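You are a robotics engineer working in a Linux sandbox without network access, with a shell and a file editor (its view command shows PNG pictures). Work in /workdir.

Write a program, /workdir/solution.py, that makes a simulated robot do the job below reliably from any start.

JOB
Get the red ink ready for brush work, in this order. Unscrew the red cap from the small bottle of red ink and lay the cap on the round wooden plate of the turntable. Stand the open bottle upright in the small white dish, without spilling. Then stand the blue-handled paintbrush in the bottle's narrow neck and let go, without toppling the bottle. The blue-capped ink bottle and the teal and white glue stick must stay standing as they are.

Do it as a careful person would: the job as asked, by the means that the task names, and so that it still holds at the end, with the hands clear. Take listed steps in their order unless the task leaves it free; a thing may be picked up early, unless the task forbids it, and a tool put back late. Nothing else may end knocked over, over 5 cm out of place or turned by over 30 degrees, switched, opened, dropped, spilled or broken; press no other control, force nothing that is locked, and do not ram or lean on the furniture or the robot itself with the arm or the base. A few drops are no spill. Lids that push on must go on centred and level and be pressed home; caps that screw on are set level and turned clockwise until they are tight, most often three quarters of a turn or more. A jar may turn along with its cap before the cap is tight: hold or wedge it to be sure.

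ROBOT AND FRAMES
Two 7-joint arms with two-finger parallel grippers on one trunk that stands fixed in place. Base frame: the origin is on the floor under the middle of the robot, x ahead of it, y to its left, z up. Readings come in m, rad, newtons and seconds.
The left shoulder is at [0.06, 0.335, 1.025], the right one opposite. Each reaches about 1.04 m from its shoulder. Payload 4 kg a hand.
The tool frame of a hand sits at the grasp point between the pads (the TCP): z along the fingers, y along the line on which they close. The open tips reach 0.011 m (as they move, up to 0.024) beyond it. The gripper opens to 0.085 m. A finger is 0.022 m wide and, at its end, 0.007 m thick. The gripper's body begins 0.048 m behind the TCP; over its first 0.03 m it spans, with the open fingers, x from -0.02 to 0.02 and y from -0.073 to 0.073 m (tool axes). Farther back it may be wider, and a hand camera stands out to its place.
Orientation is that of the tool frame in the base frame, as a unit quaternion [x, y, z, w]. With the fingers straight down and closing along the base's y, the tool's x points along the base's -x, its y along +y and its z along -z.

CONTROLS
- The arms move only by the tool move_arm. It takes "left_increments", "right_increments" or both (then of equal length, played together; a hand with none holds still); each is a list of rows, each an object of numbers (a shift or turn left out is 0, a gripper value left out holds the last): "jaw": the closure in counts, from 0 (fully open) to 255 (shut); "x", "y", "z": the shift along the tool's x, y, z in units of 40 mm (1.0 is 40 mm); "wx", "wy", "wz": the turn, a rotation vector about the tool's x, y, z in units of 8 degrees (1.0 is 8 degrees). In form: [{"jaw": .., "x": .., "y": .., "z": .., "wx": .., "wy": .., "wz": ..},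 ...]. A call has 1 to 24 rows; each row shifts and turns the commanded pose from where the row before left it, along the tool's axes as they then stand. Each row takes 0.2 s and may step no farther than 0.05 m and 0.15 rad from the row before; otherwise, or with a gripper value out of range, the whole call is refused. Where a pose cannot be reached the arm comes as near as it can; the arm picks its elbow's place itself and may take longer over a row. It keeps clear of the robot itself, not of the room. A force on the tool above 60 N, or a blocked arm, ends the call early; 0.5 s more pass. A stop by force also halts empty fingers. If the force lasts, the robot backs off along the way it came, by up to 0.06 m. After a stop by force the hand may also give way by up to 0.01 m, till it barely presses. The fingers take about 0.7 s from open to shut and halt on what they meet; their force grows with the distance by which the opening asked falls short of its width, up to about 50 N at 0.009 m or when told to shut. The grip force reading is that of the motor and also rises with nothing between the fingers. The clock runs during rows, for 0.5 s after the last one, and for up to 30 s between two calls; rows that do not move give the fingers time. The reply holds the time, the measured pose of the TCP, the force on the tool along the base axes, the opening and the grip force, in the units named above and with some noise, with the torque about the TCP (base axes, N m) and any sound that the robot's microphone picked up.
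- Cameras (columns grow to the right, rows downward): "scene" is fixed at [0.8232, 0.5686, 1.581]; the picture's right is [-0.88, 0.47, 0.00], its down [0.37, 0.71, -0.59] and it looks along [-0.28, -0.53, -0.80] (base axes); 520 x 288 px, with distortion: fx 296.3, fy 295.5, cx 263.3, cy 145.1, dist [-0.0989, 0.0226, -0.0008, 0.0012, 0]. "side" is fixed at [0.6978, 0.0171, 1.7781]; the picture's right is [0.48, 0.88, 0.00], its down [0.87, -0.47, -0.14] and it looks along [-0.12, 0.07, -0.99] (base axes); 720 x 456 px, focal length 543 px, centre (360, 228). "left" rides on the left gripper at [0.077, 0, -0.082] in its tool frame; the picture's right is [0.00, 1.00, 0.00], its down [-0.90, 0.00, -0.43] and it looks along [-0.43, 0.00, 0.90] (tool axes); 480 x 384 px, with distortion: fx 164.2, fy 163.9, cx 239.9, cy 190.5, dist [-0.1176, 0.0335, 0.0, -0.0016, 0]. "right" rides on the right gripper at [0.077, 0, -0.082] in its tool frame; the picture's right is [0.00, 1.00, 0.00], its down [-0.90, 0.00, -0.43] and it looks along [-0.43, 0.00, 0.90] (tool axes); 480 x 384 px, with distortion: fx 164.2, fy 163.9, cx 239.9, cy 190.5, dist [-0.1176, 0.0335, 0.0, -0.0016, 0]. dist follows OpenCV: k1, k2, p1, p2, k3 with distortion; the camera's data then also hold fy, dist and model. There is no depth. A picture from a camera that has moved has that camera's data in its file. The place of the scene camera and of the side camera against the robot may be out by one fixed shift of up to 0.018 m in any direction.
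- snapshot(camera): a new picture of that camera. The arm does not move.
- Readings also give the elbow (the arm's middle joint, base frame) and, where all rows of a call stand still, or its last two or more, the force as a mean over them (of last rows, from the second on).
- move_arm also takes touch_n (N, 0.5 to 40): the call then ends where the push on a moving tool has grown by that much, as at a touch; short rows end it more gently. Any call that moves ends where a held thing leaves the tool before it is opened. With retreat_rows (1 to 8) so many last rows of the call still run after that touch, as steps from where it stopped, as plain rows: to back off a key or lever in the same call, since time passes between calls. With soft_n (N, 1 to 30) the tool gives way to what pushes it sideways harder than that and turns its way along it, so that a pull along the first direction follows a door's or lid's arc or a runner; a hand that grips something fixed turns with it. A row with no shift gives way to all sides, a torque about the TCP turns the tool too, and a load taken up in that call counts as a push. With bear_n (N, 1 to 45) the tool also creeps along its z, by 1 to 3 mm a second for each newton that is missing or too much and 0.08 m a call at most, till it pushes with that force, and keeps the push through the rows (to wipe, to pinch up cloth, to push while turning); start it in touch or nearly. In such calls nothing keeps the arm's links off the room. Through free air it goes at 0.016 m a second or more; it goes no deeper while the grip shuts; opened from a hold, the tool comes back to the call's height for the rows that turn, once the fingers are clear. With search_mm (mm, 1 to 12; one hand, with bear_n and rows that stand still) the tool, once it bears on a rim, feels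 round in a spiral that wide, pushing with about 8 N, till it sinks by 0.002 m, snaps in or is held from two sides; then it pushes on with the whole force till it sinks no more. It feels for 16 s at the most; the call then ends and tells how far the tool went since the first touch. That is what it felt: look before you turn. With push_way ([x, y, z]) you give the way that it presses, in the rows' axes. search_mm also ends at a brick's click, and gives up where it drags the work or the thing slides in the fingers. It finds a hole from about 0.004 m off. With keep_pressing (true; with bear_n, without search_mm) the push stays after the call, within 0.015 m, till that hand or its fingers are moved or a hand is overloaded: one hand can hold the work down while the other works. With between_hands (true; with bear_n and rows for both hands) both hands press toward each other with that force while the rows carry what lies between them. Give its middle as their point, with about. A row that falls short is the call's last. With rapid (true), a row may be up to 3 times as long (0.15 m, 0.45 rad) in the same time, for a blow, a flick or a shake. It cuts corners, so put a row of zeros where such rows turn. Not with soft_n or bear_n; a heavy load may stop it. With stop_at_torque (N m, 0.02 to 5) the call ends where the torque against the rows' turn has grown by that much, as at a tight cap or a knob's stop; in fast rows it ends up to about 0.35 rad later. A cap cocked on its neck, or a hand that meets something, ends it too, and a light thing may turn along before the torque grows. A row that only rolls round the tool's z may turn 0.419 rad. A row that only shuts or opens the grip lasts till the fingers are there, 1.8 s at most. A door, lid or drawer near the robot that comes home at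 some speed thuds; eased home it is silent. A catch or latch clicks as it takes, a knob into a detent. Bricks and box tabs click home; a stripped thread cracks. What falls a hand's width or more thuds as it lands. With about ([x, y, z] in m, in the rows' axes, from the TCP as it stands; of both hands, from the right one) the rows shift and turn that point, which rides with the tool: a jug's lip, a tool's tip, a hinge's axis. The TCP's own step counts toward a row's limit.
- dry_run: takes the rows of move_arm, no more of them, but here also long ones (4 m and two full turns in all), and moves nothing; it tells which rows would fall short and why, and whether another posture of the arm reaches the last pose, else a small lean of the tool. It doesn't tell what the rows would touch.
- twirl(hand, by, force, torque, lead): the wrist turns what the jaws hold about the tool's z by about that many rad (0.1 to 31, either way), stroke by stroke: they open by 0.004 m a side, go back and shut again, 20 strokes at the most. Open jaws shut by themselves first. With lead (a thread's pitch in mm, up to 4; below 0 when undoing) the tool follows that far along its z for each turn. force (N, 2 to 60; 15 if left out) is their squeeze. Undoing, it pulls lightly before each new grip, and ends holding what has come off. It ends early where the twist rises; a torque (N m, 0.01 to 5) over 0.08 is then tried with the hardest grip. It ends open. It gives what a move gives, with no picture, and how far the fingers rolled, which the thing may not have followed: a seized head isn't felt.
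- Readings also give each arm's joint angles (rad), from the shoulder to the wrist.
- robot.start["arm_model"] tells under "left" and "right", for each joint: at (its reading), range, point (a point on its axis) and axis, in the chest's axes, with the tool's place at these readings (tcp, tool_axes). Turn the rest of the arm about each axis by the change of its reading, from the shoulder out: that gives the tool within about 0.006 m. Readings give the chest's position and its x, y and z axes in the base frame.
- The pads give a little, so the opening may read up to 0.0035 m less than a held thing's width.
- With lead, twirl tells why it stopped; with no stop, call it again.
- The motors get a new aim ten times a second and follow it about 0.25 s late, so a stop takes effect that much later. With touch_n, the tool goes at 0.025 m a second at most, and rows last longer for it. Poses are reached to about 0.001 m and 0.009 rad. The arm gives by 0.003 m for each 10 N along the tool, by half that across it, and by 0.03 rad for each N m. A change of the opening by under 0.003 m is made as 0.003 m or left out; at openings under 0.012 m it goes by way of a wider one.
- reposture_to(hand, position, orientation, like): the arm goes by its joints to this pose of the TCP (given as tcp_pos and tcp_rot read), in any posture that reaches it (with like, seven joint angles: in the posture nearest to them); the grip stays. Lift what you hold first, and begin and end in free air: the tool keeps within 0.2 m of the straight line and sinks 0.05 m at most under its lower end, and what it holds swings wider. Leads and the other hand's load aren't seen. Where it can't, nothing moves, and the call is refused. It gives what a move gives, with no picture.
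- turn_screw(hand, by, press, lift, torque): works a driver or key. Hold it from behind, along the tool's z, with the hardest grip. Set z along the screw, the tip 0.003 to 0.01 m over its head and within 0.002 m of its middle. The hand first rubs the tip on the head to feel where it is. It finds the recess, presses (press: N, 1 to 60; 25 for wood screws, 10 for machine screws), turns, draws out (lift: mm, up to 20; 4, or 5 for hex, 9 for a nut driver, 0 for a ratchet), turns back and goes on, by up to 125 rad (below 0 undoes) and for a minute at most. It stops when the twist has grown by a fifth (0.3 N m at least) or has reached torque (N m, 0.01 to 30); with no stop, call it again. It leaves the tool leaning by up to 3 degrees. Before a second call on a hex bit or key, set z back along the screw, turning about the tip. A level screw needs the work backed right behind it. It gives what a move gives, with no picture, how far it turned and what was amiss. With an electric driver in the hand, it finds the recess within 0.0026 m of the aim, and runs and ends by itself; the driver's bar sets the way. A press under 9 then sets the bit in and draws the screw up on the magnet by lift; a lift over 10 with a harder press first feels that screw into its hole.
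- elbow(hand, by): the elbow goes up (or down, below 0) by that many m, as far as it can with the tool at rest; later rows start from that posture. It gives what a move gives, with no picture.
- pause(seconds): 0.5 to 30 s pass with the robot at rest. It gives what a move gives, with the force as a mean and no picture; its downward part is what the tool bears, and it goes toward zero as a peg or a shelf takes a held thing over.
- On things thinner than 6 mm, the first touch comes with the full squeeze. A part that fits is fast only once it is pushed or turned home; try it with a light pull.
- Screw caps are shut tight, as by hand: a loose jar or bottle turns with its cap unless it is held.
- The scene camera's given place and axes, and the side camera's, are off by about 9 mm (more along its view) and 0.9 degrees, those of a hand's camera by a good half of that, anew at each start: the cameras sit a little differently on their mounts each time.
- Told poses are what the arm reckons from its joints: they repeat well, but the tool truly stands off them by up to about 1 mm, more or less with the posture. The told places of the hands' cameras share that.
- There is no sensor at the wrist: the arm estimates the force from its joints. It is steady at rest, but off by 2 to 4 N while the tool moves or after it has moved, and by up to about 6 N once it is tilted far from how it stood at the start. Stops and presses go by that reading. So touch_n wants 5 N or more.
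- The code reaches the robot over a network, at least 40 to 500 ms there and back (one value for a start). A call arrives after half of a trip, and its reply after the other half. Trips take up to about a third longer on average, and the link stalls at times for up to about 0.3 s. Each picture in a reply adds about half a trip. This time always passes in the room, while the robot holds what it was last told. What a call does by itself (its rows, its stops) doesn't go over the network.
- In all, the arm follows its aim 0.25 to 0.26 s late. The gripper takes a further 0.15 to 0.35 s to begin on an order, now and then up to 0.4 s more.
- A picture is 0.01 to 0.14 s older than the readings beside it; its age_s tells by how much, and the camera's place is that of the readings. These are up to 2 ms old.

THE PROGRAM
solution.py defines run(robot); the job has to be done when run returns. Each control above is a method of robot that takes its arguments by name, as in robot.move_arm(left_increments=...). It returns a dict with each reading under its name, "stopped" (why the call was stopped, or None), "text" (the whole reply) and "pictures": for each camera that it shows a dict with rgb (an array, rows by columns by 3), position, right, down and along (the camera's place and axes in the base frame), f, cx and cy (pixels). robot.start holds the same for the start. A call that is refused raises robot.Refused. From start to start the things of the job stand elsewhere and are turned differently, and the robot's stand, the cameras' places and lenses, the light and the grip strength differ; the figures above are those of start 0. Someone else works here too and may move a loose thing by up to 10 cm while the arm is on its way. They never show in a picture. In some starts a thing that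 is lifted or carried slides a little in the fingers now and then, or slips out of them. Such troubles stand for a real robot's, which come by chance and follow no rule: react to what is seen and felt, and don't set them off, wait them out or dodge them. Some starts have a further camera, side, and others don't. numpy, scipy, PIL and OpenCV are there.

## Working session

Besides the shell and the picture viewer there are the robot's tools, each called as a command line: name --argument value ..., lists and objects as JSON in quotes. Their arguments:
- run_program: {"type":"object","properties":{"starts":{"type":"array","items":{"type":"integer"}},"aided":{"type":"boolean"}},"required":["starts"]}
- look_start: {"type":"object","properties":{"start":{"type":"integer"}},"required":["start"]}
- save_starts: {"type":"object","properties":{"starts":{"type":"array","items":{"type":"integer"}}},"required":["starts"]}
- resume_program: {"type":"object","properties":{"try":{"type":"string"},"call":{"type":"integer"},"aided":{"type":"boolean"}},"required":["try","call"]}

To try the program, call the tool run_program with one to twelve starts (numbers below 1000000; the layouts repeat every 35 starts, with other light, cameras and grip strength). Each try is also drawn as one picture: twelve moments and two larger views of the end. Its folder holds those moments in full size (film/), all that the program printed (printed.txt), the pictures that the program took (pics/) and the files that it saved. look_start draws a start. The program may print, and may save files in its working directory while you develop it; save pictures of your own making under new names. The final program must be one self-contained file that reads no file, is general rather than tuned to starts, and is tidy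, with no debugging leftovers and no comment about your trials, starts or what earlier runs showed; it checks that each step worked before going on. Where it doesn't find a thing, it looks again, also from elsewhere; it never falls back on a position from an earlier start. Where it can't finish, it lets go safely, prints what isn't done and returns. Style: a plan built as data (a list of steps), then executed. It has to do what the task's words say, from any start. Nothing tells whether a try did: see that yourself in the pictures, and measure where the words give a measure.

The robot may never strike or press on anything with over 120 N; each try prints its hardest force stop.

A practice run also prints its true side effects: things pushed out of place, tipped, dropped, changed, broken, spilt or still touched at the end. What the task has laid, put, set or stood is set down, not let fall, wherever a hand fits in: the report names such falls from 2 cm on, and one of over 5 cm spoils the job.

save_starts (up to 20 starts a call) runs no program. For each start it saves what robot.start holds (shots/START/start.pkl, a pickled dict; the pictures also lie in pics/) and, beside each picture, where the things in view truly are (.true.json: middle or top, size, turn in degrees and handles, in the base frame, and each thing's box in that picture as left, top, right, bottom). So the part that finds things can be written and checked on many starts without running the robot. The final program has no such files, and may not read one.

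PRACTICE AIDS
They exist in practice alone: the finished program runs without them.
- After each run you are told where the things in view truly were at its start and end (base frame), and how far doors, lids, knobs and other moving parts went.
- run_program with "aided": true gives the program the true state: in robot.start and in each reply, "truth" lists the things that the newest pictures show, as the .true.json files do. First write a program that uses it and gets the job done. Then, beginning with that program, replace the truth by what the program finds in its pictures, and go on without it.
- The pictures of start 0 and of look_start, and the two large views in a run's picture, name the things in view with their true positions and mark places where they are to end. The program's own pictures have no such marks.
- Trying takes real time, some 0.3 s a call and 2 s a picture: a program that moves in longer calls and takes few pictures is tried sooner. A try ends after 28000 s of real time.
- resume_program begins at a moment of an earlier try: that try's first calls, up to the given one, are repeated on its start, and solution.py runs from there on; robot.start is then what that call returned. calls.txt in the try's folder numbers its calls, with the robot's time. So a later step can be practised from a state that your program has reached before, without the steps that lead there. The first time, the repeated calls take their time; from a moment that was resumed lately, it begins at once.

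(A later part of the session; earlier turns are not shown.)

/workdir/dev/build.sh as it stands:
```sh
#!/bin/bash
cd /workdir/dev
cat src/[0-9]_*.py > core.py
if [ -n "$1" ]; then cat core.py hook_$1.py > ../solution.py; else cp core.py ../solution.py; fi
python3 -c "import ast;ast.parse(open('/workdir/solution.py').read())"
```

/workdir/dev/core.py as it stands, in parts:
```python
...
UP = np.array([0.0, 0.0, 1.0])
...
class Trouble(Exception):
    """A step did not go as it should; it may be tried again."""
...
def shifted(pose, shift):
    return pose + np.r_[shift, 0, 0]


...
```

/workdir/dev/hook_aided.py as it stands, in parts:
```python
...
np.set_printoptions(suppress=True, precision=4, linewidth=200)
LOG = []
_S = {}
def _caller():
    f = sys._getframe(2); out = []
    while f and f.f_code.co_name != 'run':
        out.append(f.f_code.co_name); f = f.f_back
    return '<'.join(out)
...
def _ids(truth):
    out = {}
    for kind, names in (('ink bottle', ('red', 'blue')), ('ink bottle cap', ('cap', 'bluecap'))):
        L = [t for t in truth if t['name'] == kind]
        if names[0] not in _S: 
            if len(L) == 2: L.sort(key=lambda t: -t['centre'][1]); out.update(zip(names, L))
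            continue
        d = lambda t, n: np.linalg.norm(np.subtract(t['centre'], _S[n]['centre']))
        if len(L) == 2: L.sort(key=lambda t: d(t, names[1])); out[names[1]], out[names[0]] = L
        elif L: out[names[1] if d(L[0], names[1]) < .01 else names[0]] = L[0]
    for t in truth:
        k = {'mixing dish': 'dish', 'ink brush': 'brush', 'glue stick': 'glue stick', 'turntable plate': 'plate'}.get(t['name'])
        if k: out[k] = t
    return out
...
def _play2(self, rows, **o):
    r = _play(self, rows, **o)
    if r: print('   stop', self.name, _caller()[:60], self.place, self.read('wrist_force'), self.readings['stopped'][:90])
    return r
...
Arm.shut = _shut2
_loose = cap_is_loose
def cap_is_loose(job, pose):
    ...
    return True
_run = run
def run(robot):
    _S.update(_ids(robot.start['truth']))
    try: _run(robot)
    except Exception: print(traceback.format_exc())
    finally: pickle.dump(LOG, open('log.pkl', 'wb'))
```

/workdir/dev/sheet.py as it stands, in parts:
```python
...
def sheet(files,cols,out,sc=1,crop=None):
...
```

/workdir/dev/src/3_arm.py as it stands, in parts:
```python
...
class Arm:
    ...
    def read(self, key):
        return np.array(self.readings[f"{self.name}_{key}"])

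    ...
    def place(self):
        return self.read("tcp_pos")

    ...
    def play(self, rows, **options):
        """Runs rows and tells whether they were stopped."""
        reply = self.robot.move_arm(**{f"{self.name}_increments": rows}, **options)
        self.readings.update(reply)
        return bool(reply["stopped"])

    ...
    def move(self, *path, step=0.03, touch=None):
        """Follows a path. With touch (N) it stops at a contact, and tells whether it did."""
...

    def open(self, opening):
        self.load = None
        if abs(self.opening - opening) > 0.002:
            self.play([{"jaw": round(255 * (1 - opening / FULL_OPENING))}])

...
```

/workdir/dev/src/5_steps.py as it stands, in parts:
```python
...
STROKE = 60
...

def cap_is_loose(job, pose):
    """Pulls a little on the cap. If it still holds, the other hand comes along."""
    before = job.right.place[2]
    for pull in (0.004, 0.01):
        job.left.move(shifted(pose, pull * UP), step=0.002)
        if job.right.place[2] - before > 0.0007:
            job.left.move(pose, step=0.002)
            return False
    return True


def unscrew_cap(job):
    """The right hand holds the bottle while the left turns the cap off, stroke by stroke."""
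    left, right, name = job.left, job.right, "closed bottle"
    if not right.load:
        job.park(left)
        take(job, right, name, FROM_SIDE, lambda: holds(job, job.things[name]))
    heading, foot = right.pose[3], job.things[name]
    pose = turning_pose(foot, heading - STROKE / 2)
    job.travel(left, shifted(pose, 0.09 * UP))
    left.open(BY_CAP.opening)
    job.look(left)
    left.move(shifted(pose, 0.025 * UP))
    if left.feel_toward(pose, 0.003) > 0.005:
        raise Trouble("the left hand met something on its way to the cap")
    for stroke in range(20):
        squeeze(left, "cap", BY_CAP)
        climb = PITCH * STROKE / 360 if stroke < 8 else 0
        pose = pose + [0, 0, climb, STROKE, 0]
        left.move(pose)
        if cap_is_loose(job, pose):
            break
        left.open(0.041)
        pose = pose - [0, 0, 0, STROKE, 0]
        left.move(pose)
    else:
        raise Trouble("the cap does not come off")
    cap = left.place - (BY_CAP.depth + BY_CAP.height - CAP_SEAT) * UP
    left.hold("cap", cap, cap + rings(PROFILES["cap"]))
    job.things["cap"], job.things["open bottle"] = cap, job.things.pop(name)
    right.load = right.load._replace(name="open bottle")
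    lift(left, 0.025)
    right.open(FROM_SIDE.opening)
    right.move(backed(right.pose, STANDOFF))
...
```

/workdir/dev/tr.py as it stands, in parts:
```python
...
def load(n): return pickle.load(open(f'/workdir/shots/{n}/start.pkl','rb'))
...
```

run_program --starts '[1,26]' --aided true

```text
start 1: the program ran to its end; ended at 242 s after 308 calls; force stops 0; side effects: brush was pushed out of place; brush is still touched; picture: runs/012_start1/film.png
truly, at the start (base frame, m): ink bottle middle [0.67, 0.0, 0.778], turned -90.0 degrees; turntable top [0.6, 0.38, 0.795], turned -90.0 degrees; mixing dish middle [0.589, 0.183, 0.765], turned -71.0 degrees; ink brush middle [0.62, -0.21, 0.755], turned -90.0 degrees; ink bottle middle [0.71, -0.11, 0.778], turned -90.0 degrees; glue stick middle [0.731, 0.101, 0.798], turned 166.0 degrees; turntable plate middle [0.6, 0.38, 0.788], turned to -0.0 degrees (shut 0.0, open 360.0); ink bottle cap middle [0.67, 0.0, 0.803], turned -90.0 degrees; ink bottle cap middle [0.71, -0.11, 0.803], turned -90.0 degrees
truly, at the end (base frame, m): ink bottle middle [0.589, 0.183, 0.785], turned -87.0 degrees; turntable top [0.6, 0.38, 0.795], turned -90.0 degrees; mixing dish middle [0.589, 0.183, 0.765], turned -71.0 degrees; ink brush middle [0.62, -0.21, 0.755], turned -90.0 degrees; ink bottle middle [0.71, -0.11, 0.778], turned -90.0 degrees; glue stick middle [0.731, 0.101, 0.798], turned 166.0 degrees; ink brush middle [0.925, -0.134, 0.784], turned -96.0 degrees; dip pen middle [0.915, -0.077, 0.754], turned 95.0 degrees; ruler middle [0.91, -0.205, 0.751], turned 2.0 degrees; graphite pencil middle [0.916, -0.023, 0.754], turned -2.0 degrees; ink bottle cap middle [0.71, -0.11, 0.803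], turned -90.0 degrees; ink bottle cap middle [0.6, 0.379, 0.801], turned -26.0 degrees; turntable plate middle [0.6, 0.38, 0.788], turned to 0.0 degrees (shut 0.0, open 360.0); sponge middle [1.14, -0.28, 0.766]; leaf drawing middle [0.91, -0.45, 0.774], its own corners [[0.836, -0.345, 0.774], [0.836, -0.555, 0.774], [0.984, -0.555, 0.774], [0.984, -0.345, 0.774]], 100% lying open; copy sheet middle [0.907, -0.454, 0.775], its own corners [[0.822, -0.335, 0.78], [0.822, -0.574, 0.774], [0.992, -0.574, 0.774], [0.992, -0.334, 0.774]], 100% lying open
truly, parts that move: turntable plate turns from 0 (shut) to 360 (open) degrees: -0 at the start, -0 to -0 on the way, 0 at the end
] [ 1.  -0.4 -4.6]
   shut left 0.0314 [ 0.6699  0.0001  0.8232  9.8698 -0.0945] [ 0.2 -1.7 -1.2] 131.1
   pull 0.004 0.0021 [ 0.4 -1.   2.1] [ 1.4 -1.3 -4.2]
   shut left 0.0314 [ 0.6705 -0.0003  0.8231  9.9843  0.1242] [ 0.5 -1.3  0.3] 140.9
   pull 0.004 -0.0001 [ 0.1  0.6 -0.4] [ 1.3  0.1 -0.8]
   pull 0.01 -0.0001 [ 0.1  0.6 -0.4] [ 0.8 -0.7 -0.3]
   T 14 stays<set_down<lay_cap cap [0.599, 0.379, 0.823] -25.0 0
   T 14 stays<set_down<lay_cap brush [0.62, -0.21, 0.755] -90.0 91
   stop left move<feel_toward<set_down<lay_cap [0.5996 0.3801 0.8185] [ 0.5 -0.5  0.6] stopped in row 10 (left hand): the force on the tool changed by as much as was asked; the 
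   T 15 stays<set_down<lay_cap cap [0.6, 0.379, 0.801] -26.0 0
   T 16 stays<close_in<take<stand_bottle brush [0.925, -0.134, 0.754] -95.0 91
   shut left 0.0406 [  0.6646   0.003    0.7867 -28.3046  19.8064] [ 0.2 -1.5 -0.1] 186.0
   T 19 stays<set_down<stand_bottle red [0.589, 0.183, 0.819] -87.0 0
   T 19 stays<set_down<stand_bottle brush [0.62, -0.21, 0.755] -90.0 91
   stop left move<feel_toward<set_down<stand_bottle [0.5833 0.1851 0.7936] [ 1.  -0.3  1.5] stopped in row 14 (left hand): the force on the tool changed by as much as was asked; the 
   T 20 stays<set_down<stand_bottle red [0.589, 0.183, 0.785] -87.0 0
   T 21 stays<close_in<take_brush<stand_brush brush [0.925, -0.134, 0.754] -95.0 91
   stop right move<feel_toward<take_brush<stand_brush [ 0.8948 -0.1311  0.7757] [ 0.4 -1.7  1.5] stopped in row 8 (right hand): the force on the tool changed by as much as was asked; the 
   shut right 0.0067 [ 0.8947 -0.1313  0.7768 -4.9631 35.0619] [ 0.4 -1.9  1.4] 228.3
While trying to stand the brush in the bottle's neck: the right hand has no room or no reach to bring the brush to the bottle.
While trying to stand the brush in the bottle's neck: the right hand has no room or no reach to bring the brush to the bottle.
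While trying to stand the brush in the bottle's neck: the right hand has no room or no reach to bring the brush to the bottle.
While trying to stand the brush in the bottle's neck: the right hand has no room or no reach to bring the brush to the bottle.
While trying to stand the brush in the bottle's neck: the right hand has no room or no reach to bring the brush to the bottle.
While trying to stand the brush in the bottle's neck: the right hand has no room or no reach to bring the brush to the bottle.
Not done: stand the brush in the bottle's neck; draw the hands back and check the work.

start 26: the program ran to its end; ended at 324 s after 249 calls; force stops 0; side effects: brush was pushed out of place; brush is still touched; picture: runs/012_start26/film.png
truly, at the start (base frame, m): ink bottle middle [0.72, -0.1, 0.778], turned -90.0 degrees; turntable top [0.65, 0.28, 0.795], turned -90.0 degrees; mixing dish middle [0.609, -0.036, 0.765], turned -89.0 degrees; ink brush middle [0.67, -0.31, 0.755], turned -90.0 degrees; ink bottle middle [0.76, -0.21, 0.778], turned -90.0 degrees; glue stick middle [0.68, 0.128, 0.798], turned 116.0 degrees; ink bottle cap middle [0.72, -0.1, 0.803], turned -90.0 degrees; ink bottle cap middle [0.76, -0.21, 0.803], turned -90.0 degrees; turntable plate middle [0.65, 0.28, 0.788], turned to -0.0 degrees (shut 0.0, open 360.0); model turntable middle [0.65, 0.28, 0.765], turned -90.0 degrees
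truly, at the end (base frame, m): ink bottle middle [0.609, -0.036, 0.785], turned -90.0 degrees; turntable top [0.65, 0.28, 0.795], turned -90.0 degrees; mixing dish middle [0.609, -0.036, 0.765], turned -89.0 degrees; ink brush middle [0.67, -0.31, 0.755], turned -90.0 degrees; ink bottle middle [0.76, -0.21, 0.778], turned -90.0 degrees; glue stick middle [0.68, 0.128, 0.798], turned 116.0 degrees; ink brush middle [0.975, -0.235, 0.784], turned -96.0 degrees; dip pen middle [0.965, -0.177, 0.754], turned 95.0 degrees; ruler middle [0.96, -0.305, 0.751], turned 2.0 degrees; graphite pencil middle [0.966, -0.123, 0.754], turned -2.0 degrees; ink bottle cap middle [0.76, -0.21, 0.803], turned -90.0 degrees; sponge middle [1.19, -0.38, 0.766]; leaf drawing middle [0.96, -0.55, 0.774], its own corners [[0.886, -0.445, 0.774], [0.886, -0.655, 0.774], [1.034, -0.655, 0.774], [1.034, -0.445, 0.774]], 100% lying open; copy sheet middle [0.957, -0.554, 0.775], its own corners [[0.872, -0.434, 0.78], [0.872, -0.674, 0.774], [1.042, -0.674, 0.774], [1.042, -0.434, 0.774]], 100% lying open; ink bottle cap middle [0.649, 0.279, 0.801], turned -84.0 degrees; turntable plate middle [0.65, 0.28, 0.788], turned to -0.0 degrees (shut 0.0, open 360.0)
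truly, parts that move: turntable plate turns from 0 (shut) to 360 (open) degrees: -0 at the start, -0 to -0 on the way, -0 at the end
]
   shut left 0.0312 [ 0.5979  0.1107  0.8254 -0.3429 -0.4577] [ 0.3 -1.8  1.4] 177.6
   pull 0.004 0.0 [-2.  -2.   9.3] [-1.7 -3.2  6. ]
   pull 0.01 0.0018 [-2.  -2.   9.3] [-0.1 -4.9 -1.6]
   shut left 0.0312 [ 0.5999  0.1116  0.822  -0.4579  0.1128] [-0.8 -1.4  1.3] 191.0
   pull 0.004 -0.0003 [ 0.1 -1.   1. ] [-2.  -0.9  0.4]
   pull 0.01 -0.0003 [ 0.1 -1.   1. ] [ 0.  -0.8  0.8]
   T 18 stays<set_down<lay_cap cap [0.649, 0.279, 0.822] -84.0 0
   stop left move<feel_toward<set_down<lay_cap [0.6498 0.2802 0.8187] [-2.5  0.5  0.9] stopped in row 10 (left hand): the force on the tool changed by as much as was asked; the 
   T 19 stays<set_down<lay_cap cap [0.649, 0.279, 0.801] -84.0 0
   shut left 0.0402 [  0.5929   0.1121   0.7861 -12.7111  20.1714] [-1.5 -0.8  1. ] 237.3
   T 23 stays<set_down<stand_bottle red [0.61, -0.036, 0.819] -90.0 0
   T 23 stays<set_down<stand_bottle brush [0.975, -0.234, 0.754] -95.0 91
   stop left move<feel_toward<set_down<stand_bottle [ 0.603  -0.0351  0.7931] [ 0.2 -0.8  3.1] stopped in row 15 (left hand): the force on the tool changed by as much as was asked; the 
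   T 24 stays<set_down<stand_bottle red [0.609, -0.036, 0.785] -90.0 0
   stop right move<feel_toward<take_brush<stand_brush [ 0.9425 -0.2305  0.7752] [ 0.4 -4.  -0.4] stopped in row 7 (right hand): the force on the tool changed by as much as was asked; the 
   stop right move<feel_toward<take_brush<stand_brush [ 0.9419 -0.2313  0.7754] [-0.1 -4.  -0.3] stopped in row 5 (right hand): the force on the tool changed by as much as was asked; the 
   shut right 0.0066 [ 0.9414 -0.2321  0.7766 -4.7073 45.0836] [ 0.3 -2.2 -1.8] 283.7
While trying to stand the brush in the bottle's neck: the right hand has no room or no reach to bring the brush to the bottle.
While trying to stand the brush in the bottle's neck: the right hand has no room or no reach to bring the brush to the bottle.
While trying to stand the brush in the bottle's neck: the right hand has no room or no reach to bring the brush to the bottle.
While trying to stand the brush in the bottle's neck: the right hand has no room or no reach to bring the brush to the bottle.
While trying to stand the brush in the bottle's neck: the right hand has no room or no reach to bring the brush to the bottle.
While trying to stand the brush in the bottle's neck: the right hand has no room or no reach to bring the brush to the bottle.
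Not done: stand the brush in the bottle's neck; draw the hands back and check the work.
```

```bash
cd /workdir; cut -c1-150 runs/012_start26/printed.txt | grep -v brush | head -50; python3 - <<'E'
import pickle
L=pickle.load(open('runs/012_start26/log.pkl','rb'))
s=set()
for l in L:
    for t in l['truth']:
        if t['name']=='ink brush' and str(t['centre']) not in s: s.add(str(t['centre']));print(t)
print([ (i,l['who'][:22]) for i,l in enumerate(L)])
E
```

```text
table 0.7500000000000001
   shut left 0.0312 [  0.7135  -0.0965   0.8186 -33.7402  24.7575] [-1.3 -0.7  2. ] 69.9
   stop left move<feel_toward<set_down<bring_bottle [0.5933 0.1143 0.8185] [-0.6 -0.5  3.3] stopped in row 8 (left hand): the force on the tool change
   T 13 stays<set_down<bring_bottle red [0.599, 0.11, 0.778] -89.0 0
   T 13 stays<set_down<bring_bottle cap [0.599, 0.11, 0.803] -89.0 0
   shut right 0.041 [ 0.59    0.106   0.7757 29.7779 65.8135] [ 0.5 -5.9 -1.2] 110.2
   shut left 0.0316 [ 0.5987  0.1107  0.82   -0.1146  0.3438] [-0.7 -1.1  1.1] 124.2
   pull 0.004 0.0029 [-0.2 -2.3  2.3] [-0.1 -2.3 -3.4]
   shut left 0.0312 [ 0.5989  0.1109  0.8224 -0.4577 -0.2278] [-1.4 -2.3  1.3] 136.3
   pull 0.004 0.0 [ 0.5 -3.   5.8] [ 2.  -2.9  2.1]
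   pull 0.01 0.0038 [ 0.5 -3.   5.8] [ 1.9 -3.8 -6.2]
   shut left 0.0312 [ 0.5992  0.1104  0.8246 -0.3442 -0.2299] [-0.3 -1.   2. ] 150.4
   pull 0.004 0.0 [ 0.4 -2.3  7.8] [ 0.1 -2.8  6.6]
   pull 0.01 0.0013 [ 0.4 -2.3  7.8] [ 2.1 -2.4 -1.9]
   shut left 0.0316 [ 0.5995  0.1104  0.8227  0.1144 -0.1144] [ 0.1 -1.6  1.3] 163.2
   pull 0.004 0.0005 [-1.2 -1.1  3.6] [ 1.3 -2.5 -1.2]
   pull 0.01 0.0058 [-1.2 -1.1  3.6] [ 2.9  0.6 -7.9]
   shut left 0.0312 [ 0.5979  0.1107  0.8254 -0.3429 -0.4577] [ 0.3 -1.8  1.4] 177.6
   pull 0.004 0.0 [-2.  -2.   9.3] [-1.7 -3.2  6. ]
   pull 0.01 0.0018 [-2.  -2.   9.3] [-0.1 -4.9 -1.6]
   shut left 0.0312 [ 0.5999  0.1116  0.822  -0.4579  0.1128] [-0.8 -1.4  1.3] 191.0
   pull 0.004 -0.0003 [ 0.1 -1.   1. ] [-2.  -0.9  0.4]
   pull 0.01 -0.0003 [ 0.1 -1.   1. ] [ 0.  -0.8  0.8]
   T 18 stays<set_down<lay_cap cap [0.649, 0.279, 0.822] -84.0 0
   stop left move<feel_toward<set_down<lay_cap [0.6498 0.2802 0.8187] [-2.5  0.5  0.9] stopped in row 10 (left hand): the force on the tool changed by
   T 19 stays<set_down<lay_cap cap [0.649, 0.279, 0.801] -84.0 0
   shut left 0.0402 [  0.5929   0.1121   0.7861 -12.7111  20.1714] [-1.5 -0.8  1. ] 237.3
   T 23 stays<set_down<stand_bottle red [0.61, -0.036, 0.819] -90.0 0
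   stop left move<feel_toward<set_down<stand_bottle [ 0.603  -0.0351  0.7931] [ 0.2 -0.8  3.1] stopped in row 15 (left hand): the force on the tool ch
   T 24 stays<set_down<stand_bottle red [0.609, -0.036, 0.785] -90.0 0
   shut right 0.0066 [ 0.9414 -0.2321  0.7766 -4.7073 45.0836] [ 0.3 -2.2 -1.8] 283.7
{'name': 'ink brush', 'centre': [0.67, -0.31, 0.755], 'size': [0.012, 0.012, 0.19], 'yaw': -90.0, 'tilt': 91, 'foot_top_z': [0.745, 0.765]}
{'name': 'ink brush', 'centre': [0.975, -0.234, 0.754], 'size': [0.009, 0.009, 0.19], 'yaw': -95.0, 'tilt': 91, 'foot_top_z': [0.746, 0.762]}
[(0, 'survey'), (1, 'survey'), (2, 'survey'), (3, 'survey'), (4, 'survey'), (5, 'survey'), (6, 'survey'), (7, 'survey'), (8, 'survey'), (9, 'survey'), (10, 'stays<close_in<take<br'), (11, 'stays<close_in<take<br'), (12, 'take<bring_bottle'), (13, 'stays<set_down<bring_b'), (14, 'stays<close_in<take<un'), (15, 'stays<close_in<take<un'), (16, 'take<unscrew_cap'), (17, 'unscrew_cap'), (18, 'stays<set_down<lay_cap'), (19, 'stays<set_down<lay_cap'), (20, 'stays<close_in<take<st'), (21, 'stays<close_in<take<st'), (22, 'take<stand_bottle'), (23, 'stays<set_down<stand_b'), (24, 'stays<set_down<stand_b'), (25, 'stays<close_in<take_br'), (26, 'stays<close_in<take_br')]
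```

View /workdir/runs/012_start26/film.png

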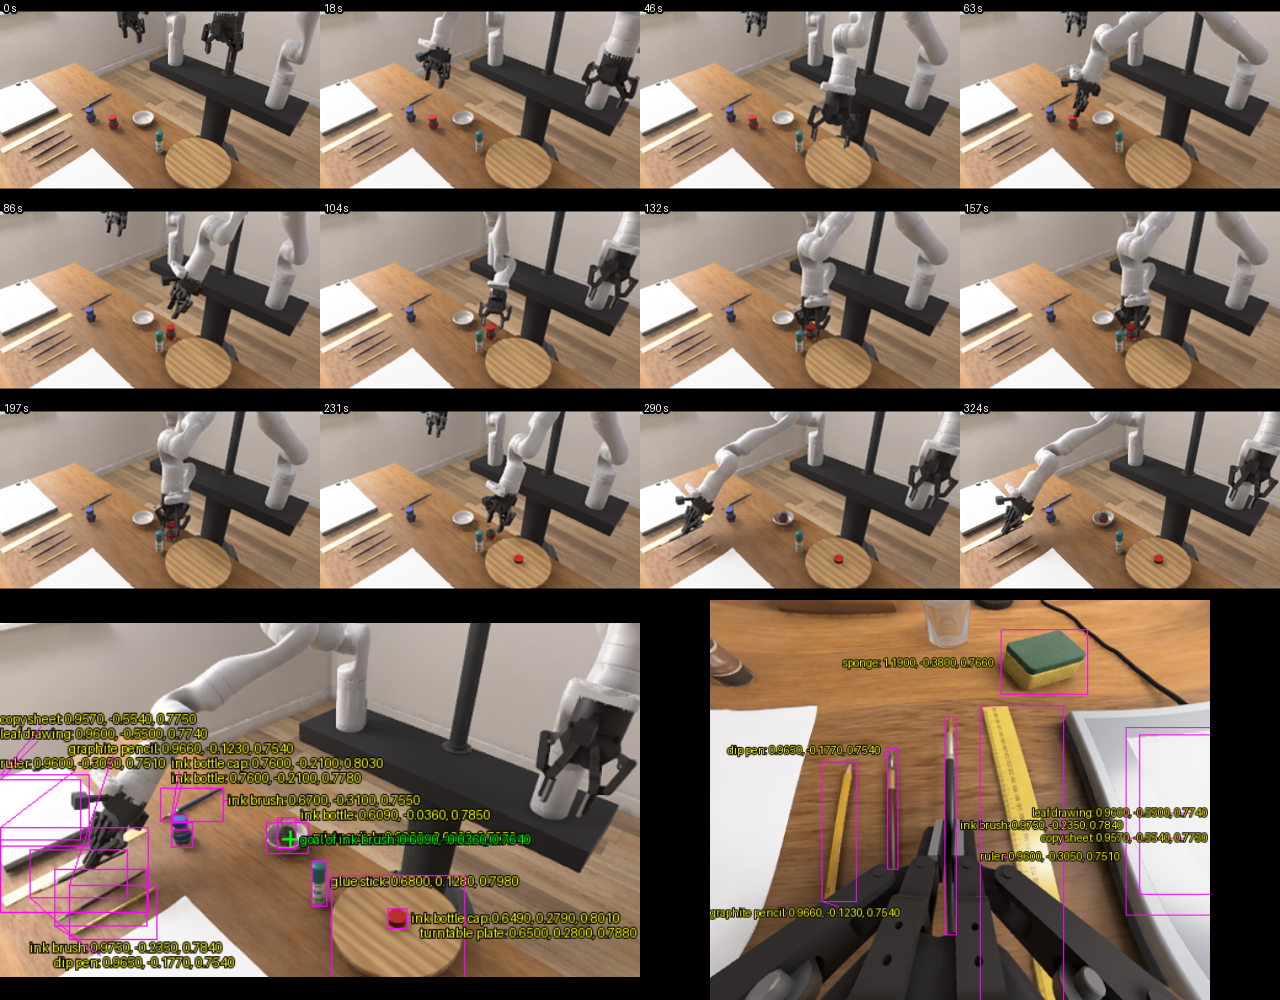

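```bash
cd /workdir/dev; python3 - <<'E'
s=open('src/3_arm.py').read()
s=s.replace('''    def open(self, opening):''','''    def nudge(self, rise, turn=0):
        """Lifts and turns a hand that points straight down, from the pose that it was last told.
        Unlike move, this takes no notice of how far a fixed thing in its grip deflects it."""
        count = int(np.ceil(max(abs(rise) / 0.002, abs(turn) / 7.5)))
        stopped = self.play([{"z": -rise / count / 0.04, "wz": -turn / count / 8}] * count)
        self.heading += turn
        if stopped:
            raise Trouble(f"the {self.name} hand was stopped")

    def open(self, opening):''')
open('src/3_arm.py','w').write(s)
s=open('src/5_steps.py').read()
a=s.index('def cap_is_loose');b=s.index('def unscrew_cap')
s=s[:a]+'''def cap_is_loose(job):
    """Pulls a little on the cap. If it still holds, the other hand comes along."""
    before = job.right.place[2]
    for pulls in (1, 2):
        job.left.nudge(0.005)
        if job.right.place[2] - before > 0.0007:
            job.left.nudge(-0.005 * pulls)
            return False
    return True


'''+s[b:]
s=s.replace('''        pose = pose + [0, 0, climb, STROKE, 0]
        left.move(pose)
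        if cap_is_loose(job, pose):
            break
        left.open(0.041)
        pose = pose - [0, 0, 0, STROKE, 0]
        left.move(pose)
''','''        left.nudge(climb, STROKE)
        if cap_is_loose(job):
            break
        left.open(0.041)
        pose = shifted(pose, climb * UP)
        left.move(pose)
''')
open('src/5_steps.py','w').write(s)
s=open('hook_aided.py').read()
s=s.replace("        if k: out[k] = t","        if k and not (k == 'brush' and t['size'][0] < .0105): out[k] = t")
a=s.index('_loose = cap_is_loose');b=s.index('_run = run')
s=s[:a]+s[b:]
s=s.replace("    if r: print('   stop'","    if DETAIL and 'unscrew' in _caller() and 'take' not in _caller() and 'travel' not in _caller(): print('     ', _caller()[:12], self.place, self.read('wrist_force'), self.readings['right_tcp_pos'], self.readings['left_ft_torque'][2])\n    if r: print('   stop'")
s=s.replace("LOG = []","LOG = []\nDETAIL = True")
s=s.replace("    except Exception: print(traceback.format_exc())\n","    except Exception: print(traceback.format_exc())\n    else: print('.' * 1500)\n")
open('hook_aided.py','w').write(s)
E
./build.sh aided
```

```text
(no output)
```

run_program --starts '[26,4]' --aided true

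```text
start 26: the program ran to its end; ended at 325 s after 190 calls; force stops 0; side effects: none; picture: runs/013_start26/film.png
truly, at the start (base frame, m): ink bottle middle [0.72, -0.1, 0.778], turned -90.0 degrees; turntable top [0.65, 0.28, 0.795], turned -90.0 degrees; mixing dish middle [0.609, -0.036, 0.765], turned -89.0 degrees; ink brush middle [0.67, -0.31, 0.755], turned -90.0 degrees; ink bottle middle [0.76, -0.21, 0.778], turned -90.0 degrees; glue stick middle [0.68, 0.128, 0.798], turned 116.0 degrees; ink bottle cap middle [0.72, -0.1, 0.803], turned -90.0 degrees; ink bottle cap middle [0.76, -0.21, 0.803], turned -90.0 degrees; turntable plate middle [0.65, 0.28, 0.788], turned to -0.0 degrees (shut 0.0, open 360.0); model turntable middle [0.65, 0.28, 0.765], turned -90.0 degrees
truly, at the end (base frame, m): ink bottle middle [0.608, -0.036, 0.785], turned -91.0 degrees; turntable top [0.65, 0.28, 0.795], turned -90.0 degrees; mixing dish middle [0.609, -0.036, 0.765], turned -89.0 degrees; ink brush middle [0.624, -0.026, 0.849], turned -175.0 degrees; ink bottle middle [0.76, -0.21, 0.778], turned -90.0 degrees; glue stick middle [0.68, 0.128, 0.798], turned 116.0 degrees; ink bottle cap middle [0.65, 0.28, 0.801], turned -84.0 degrees; turntable plate middle [0.65, 0.28, 0.788], turned to -0.0 degrees (shut 0.0, open 360.0); ink bottle cap middle [0.76, -0.21, 0.803], turned -90.0 degrees
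truly, parts that move: turntable plate turns from 0 (shut) to 360 (open) degrees: -0 at the start, -0 to -0 on the way, -0 at the end
1
   stop left move<feel_toward<set_down<stand_bottle [ 0.6026 -0.0346  0.7938] [ 0.7 -0.5  2.2] stopped in row 15 (left hand): the force on the tool changed by as much as was asked; the 
   T 24 stays<set_down<stand_bottle red [0.608, -0.036, 0.785] -91.0 0
   stop right move<feel_toward<take_brush<stand_brush [ 0.639  -0.31    0.7758] [-1.1 -3.4  0.3] stopped in row 7 (right hand): the force on the tool changed by as much as was asked; the 
   shut right 0.0086 [ 0.6389 -0.3103  0.7768 -0.1496 35.022 ] [-0.3 -3.9 -0.6] 276.1
   T 27 watch<stand_brush brush [0.616, -0.03, 0.933] -172.0 5
   held brush off [ 0.0008  0.0014 -0.    ] 5
   stop right move<feel_toward<stand_brush [ 0.5934 -0.0452  0.8881] [ 1.1 -2.2 -0.2] stopped in row 5 (right hand): the force on the tool changed by as much as was asked; the 
   T 30 stand_brush brush [0.611, -0.035, 0.855] -173.0 6
   held brush off [-0.0002 -0.0008 -0.0005] 6
   T 31 stand_brush brush [0.624, -0.026, 0.849] -175.0 22
The job is done.
..................................................................................................................................................................................................................................................................................................................................................................................................................................................................................................................................................................................................................................................................................................................................................................................................................................................................................................................................................................................................................................................................................................................................................................................................................................................................................................................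..........................................................................................................................................................................................................................................

start 4: the program ran to its end; ended at 262 s after 200 calls; force stops 0; side effects: none; picture: runs/013_start4/film.png
truly, at the start (base frame, m): ink bottle middle [0.77, -0.05, 0.778], turned -90.0 degrees; turntable top [0.7, 0.33, 0.795], turned -90.0 degrees; mixing dish middle [0.822, 0.066, 0.765], turned -8.0 degrees; ink brush middle [0.72, -0.26, 0.755], turned -90.0 degrees; ink bottle middle [0.81, -0.16, 0.778], turned -90.0 degrees; glue stick middle [0.759, 0.159, 0.798], turned -8.0 degrees; ink bottle cap middle [0.77, -0.05, 0.803], turned -90.0 degrees; ink bottle cap middle [0.81, -0.16, 0.803], turned -90.0 degrees; turntable plate middle [0.7, 0.33, 0.788], turned to -0.0 degrees (shut 0.0, open 360.0); model turntable middle [0.7, 0.33, 0.765], turned -90.0 degrees
truly, at the end (base frame, m): ink bottle middle [0.821, 0.067, 0.785], turned -62.0 degrees; turntable top [0.7, 0.33, 0.795], turned -89.0 degrees; mixing dish middle [0.822, 0.066, 0.765], turned -8.0 degrees; ink brush middle [0.839, 0.073, 0.849], turned 168.0 degrees; ink bottle middle [0.81, -0.16, 0.778], turned -90.0 degrees; glue stick middle [0.759, 0.159, 0.798], turned -8.0 degrees; ink bottle cap middle [0.7, 0.331, 0.801], turned -31.0 degrees; turntable plate middle [0.7, 0.33, 0.788], turned to 1.0 degrees (shut 0.0, open 360.0)
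truly, parts that move: turntable plate turns from 0 (shut) to 360 (open) degrees: -0 at the start, -0 to 1 on the way, 1 at the end
.819] -61.0 0
   stop left move<feel_toward<set_down<stand_bottle [0.8136 0.0653 0.7931] [ 0.3 -0.3  4. ] stopped in row 14 (left hand): the force on the tool changed by as much as was asked; the 
   T 24 stays<set_down<stand_bottle red [0.821, 0.067, 0.785] -62.0 0
   stop right move<feel_toward<take_brush<stand_brush [ 0.6898 -0.2591  0.7757] [-1.1  1.5  0.7] stopped in row 7 (right hand): the force on the tool changed by as much as was asked; the 
   shut right 0.0085 [ 0.6893 -0.2597  0.7771 -0.0748 35.0223] [-1.1  1.5 -0.1] 223.1
   T 27 watch<stand_brush brush [0.829, 0.066, 0.932] 166.0 5
   held brush off [ 0.0003 -0.0015  0.0002] 5
   stop right move<feel_toward<stand_brush [0.8048 0.0654 0.8873] [-0.7  0.5 -0.7] stopped in row 5 (right hand): the force on the tool changed by as much as was asked; the 
   T 30 stand_brush brush [0.825, 0.068, 0.855] 166.0 6
   held brush off [ 0.0004  0.0005 -0.0003] 6
   T 31 stand_brush brush [0.839, 0.073, 0.849] 168.0 22
The job is done.
....................................................................................................................................................................................................................................................................................................................................................................................................................................................................................................................................................................................................................................................................................................................................................................................................................................................................................................................................................................................................................................................................................................................................................................................................................................................................................................................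........................................................................................................................................................................................................................................
```

```bash
cd /workdir; cut -c1-130 runs/013_start26/printed.txt | sed -n 6,40p; cat > dev/logs.py <<'E'
import pickle,cv2,numpy as np,glob
def logs(f):
    L=pickle.load(open(f if f.endswith('pkl') else f+'/log.pkl','rb'))
    for l in L: l['pic']['rgb']=cv2.imdecode(l['pic']['rgb'],1)
    return L
if __name__=='__main__':
    import sys; from sheet import sheet
    L=logs(sys.argv[1]); idx=eval(sys.argv[2]); ims=[]
    for i in idx:
        if i>=len(L): continue
        im=L[i]['pic']['rgb'][...,::-1].copy(); cv2.putText(im,f"{i} {L[i]['hand'][0]} {L[i]['who'][-28:]}",(4,378),0,.5,(0,255,255),1); ims.append(im)
    sheet(ims,int(sys.argv[3]) if len(sys.argv)>3 else 4,'/workdir/dev/s1.png',float(sys.argv[4]) if len(sys.argv)>4 else 1)
E
python3 dev/logs.py runs/013_start4 "range(12,32)"
```

```text
   shut right 0.041 [ 0.59    0.104   0.7757 29.9585 65.8879] [-2.  -4.7  2.4] 119.7
      move<unscrew [0.5985 0.1096 0.845 ] [ 0.2 -1.1  1.1] [0.5899, 0.104, 0.7757] 0.04
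      move<feel_to [0.5986 0.1091 0.8214] [0.7 0.1 1.5] [0.5899, 0.104, 0.7757] 0.16
      shut<_shut2< [0.5987 0.109  0.8215] [ 0.1 -1.3  1.3] [0.5899, 0.1042, 0.7757] 0.15
   shut left 0.0316 [ 0.5987  0.109   0.8215 -0.2291 -0.1144] [ 0.1 -1.3  1.3] 132.8
      nudge<unscre [0.5987 0.1086 0.8218] [-0.4 -1.5  1.7] [0.5898, 0.1043, 0.7757] -0.13
      nudge<cap_is [0.5988 0.1091 0.8249] [ 1.  -1.2 -4.2] [0.5897, 0.1047, 0.7784] -0.17
      nudge<cap_is [0.5988 0.1086 0.8222] [-0.9 -1.5  1.9] [0.5899, 0.1041, 0.7756] 0.0
      open<unscrew [0.5984 0.1092 0.8219] [-0.9 -0.1  1.6] [0.5901, 0.1034, 0.7757] -0.03
      move<unscrew [0.5986 0.1094 0.8211] [-1.6 -0.6  2.1] [0.5898, 0.1039, 0.7757] 0.06
      shut<_shut2< [0.5987 0.1089 0.8216] [-1.3 -0.6  1.7] [0.5899, 0.1046, 0.7755] 0.07
   shut left 0.0312 [ 0.5987  0.1089  0.8216 -0.1151 -0.1151] [-1.3 -0.6  1.7] 144.4
      nudge<unscre [0.5987 0.1086 0.8221] [ 0.8 -2.6  1.4] [0.5899, 0.1047, 0.7755] -0.08
      nudge<cap_is [0.5985 0.1093 0.8247] [ 1.6 -0.5 -4.7] [0.5897, 0.105, 0.7782] -0.04
      nudge<cap_is [0.5988 0.1089 0.8222] [-1.  -3.7 -0.4] [0.5896, 0.1046, 0.7756] 0.14
      open<unscrew [0.5988 0.1092 0.8223] [-0.1 -1.   1.1] [0.5897, 0.1037, 0.7755] 0.12
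      move<unscrew [0.5991 0.1092 0.8212] [-0.5 -1.   1.4] [0.5895, 0.1037, 0.7755] -0.11
      shut<_shut2< [0.5988 0.1087 0.821 ] [-0.9 -2.1  1.7] [0.5894, 0.1041, 0.7755] -0.07
   shut left 0.0312 [ 0.5988  0.1087  0.821  -0.1142  0.1142] [-0.9 -2.1  1.7] 155.8
      nudge<unscre [0.5989 0.1087 0.8216] [-0.7 -1.9  1.1] [0.5895, 0.1041, 0.7755] -0.11
      nudge<cap_is [0.599  0.1093 0.8245] [ 1.  -1.5 -5. ] [0.5899, 0.1048, 0.7785] -0.11
      nudge<cap_is [0.5986 0.1088 0.8218] [ 0.8 -2.1 -1.8] [0.5891, 0.1044, 0.7757] -0.06
      open<unscrew [0.5989 0.1089 0.8218] [ 0.7 -0.6  1.4] [0.5892, 0.104, 0.7755] -0.04
      move<unscrew [0.5993 0.1094 0.822 ] [ 0.7 -0.3 -0.4] [0.5892, 0.104, 0.7755] -0.04
      shut<_shut2< [0.599  0.1088 0.8222] [-0.1 -1.6  0.8] [0.5892, 0.1042, 0.7755] -0.06
   shut left 0.0316 [ 0.599   0.1088  0.8222 -0.1141  0.229 ] [-0.1 -1.6  0.8] 167.3
      nudge<unscre [0.5991 0.1089 0.8228] [ 0.5 -1.7  1.9] [0.5893, 0.1041, 0.7755] -0.13
      nudge<cap_is [0.5991 0.1095 0.8252] [ 0.6 -1.8 -5.2] [0.5897, 0.1045, 0.7779] -0.17
      nudge<cap_is [0.5988 0.109  0.8229] [-0.6 -1.6  1. ] [0.5896, 0.1041, 0.7755] -0.07
      open<unscrew [0.5988 0.1091 0.8228] [-1.6  0.7  1.5] [0.5896, 0.104, 0.7755] -0.08
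      move<unscrew [0.5986 0.1091 0.8227] [-0.7 -0.9  2.8] [0.5896, 0.104, 0.7755] 0.0
      shut<_shut2< [0.5986 0.1086 0.8229] [-0.4 -2.8  2.4] [0.5896, 0.1041, 0.7754] 0.0
   shut left 0.0312 [0.5986 0.1086 0.8229 0.1148 0.1148] [-0.4 -2.8  2.4] 178.8
      nudge<unscre [0.5991 0.1087 0.8234] [-0.9 -0.6  1.8] [0.5898, 0.1042, 0.7754] -0.02
      nudge<cap_is [0.5988 0.1093 0.8264] [ 0.9 -2.  -4.8] [0.5899, 0.105, 0.7781] -0.04
```

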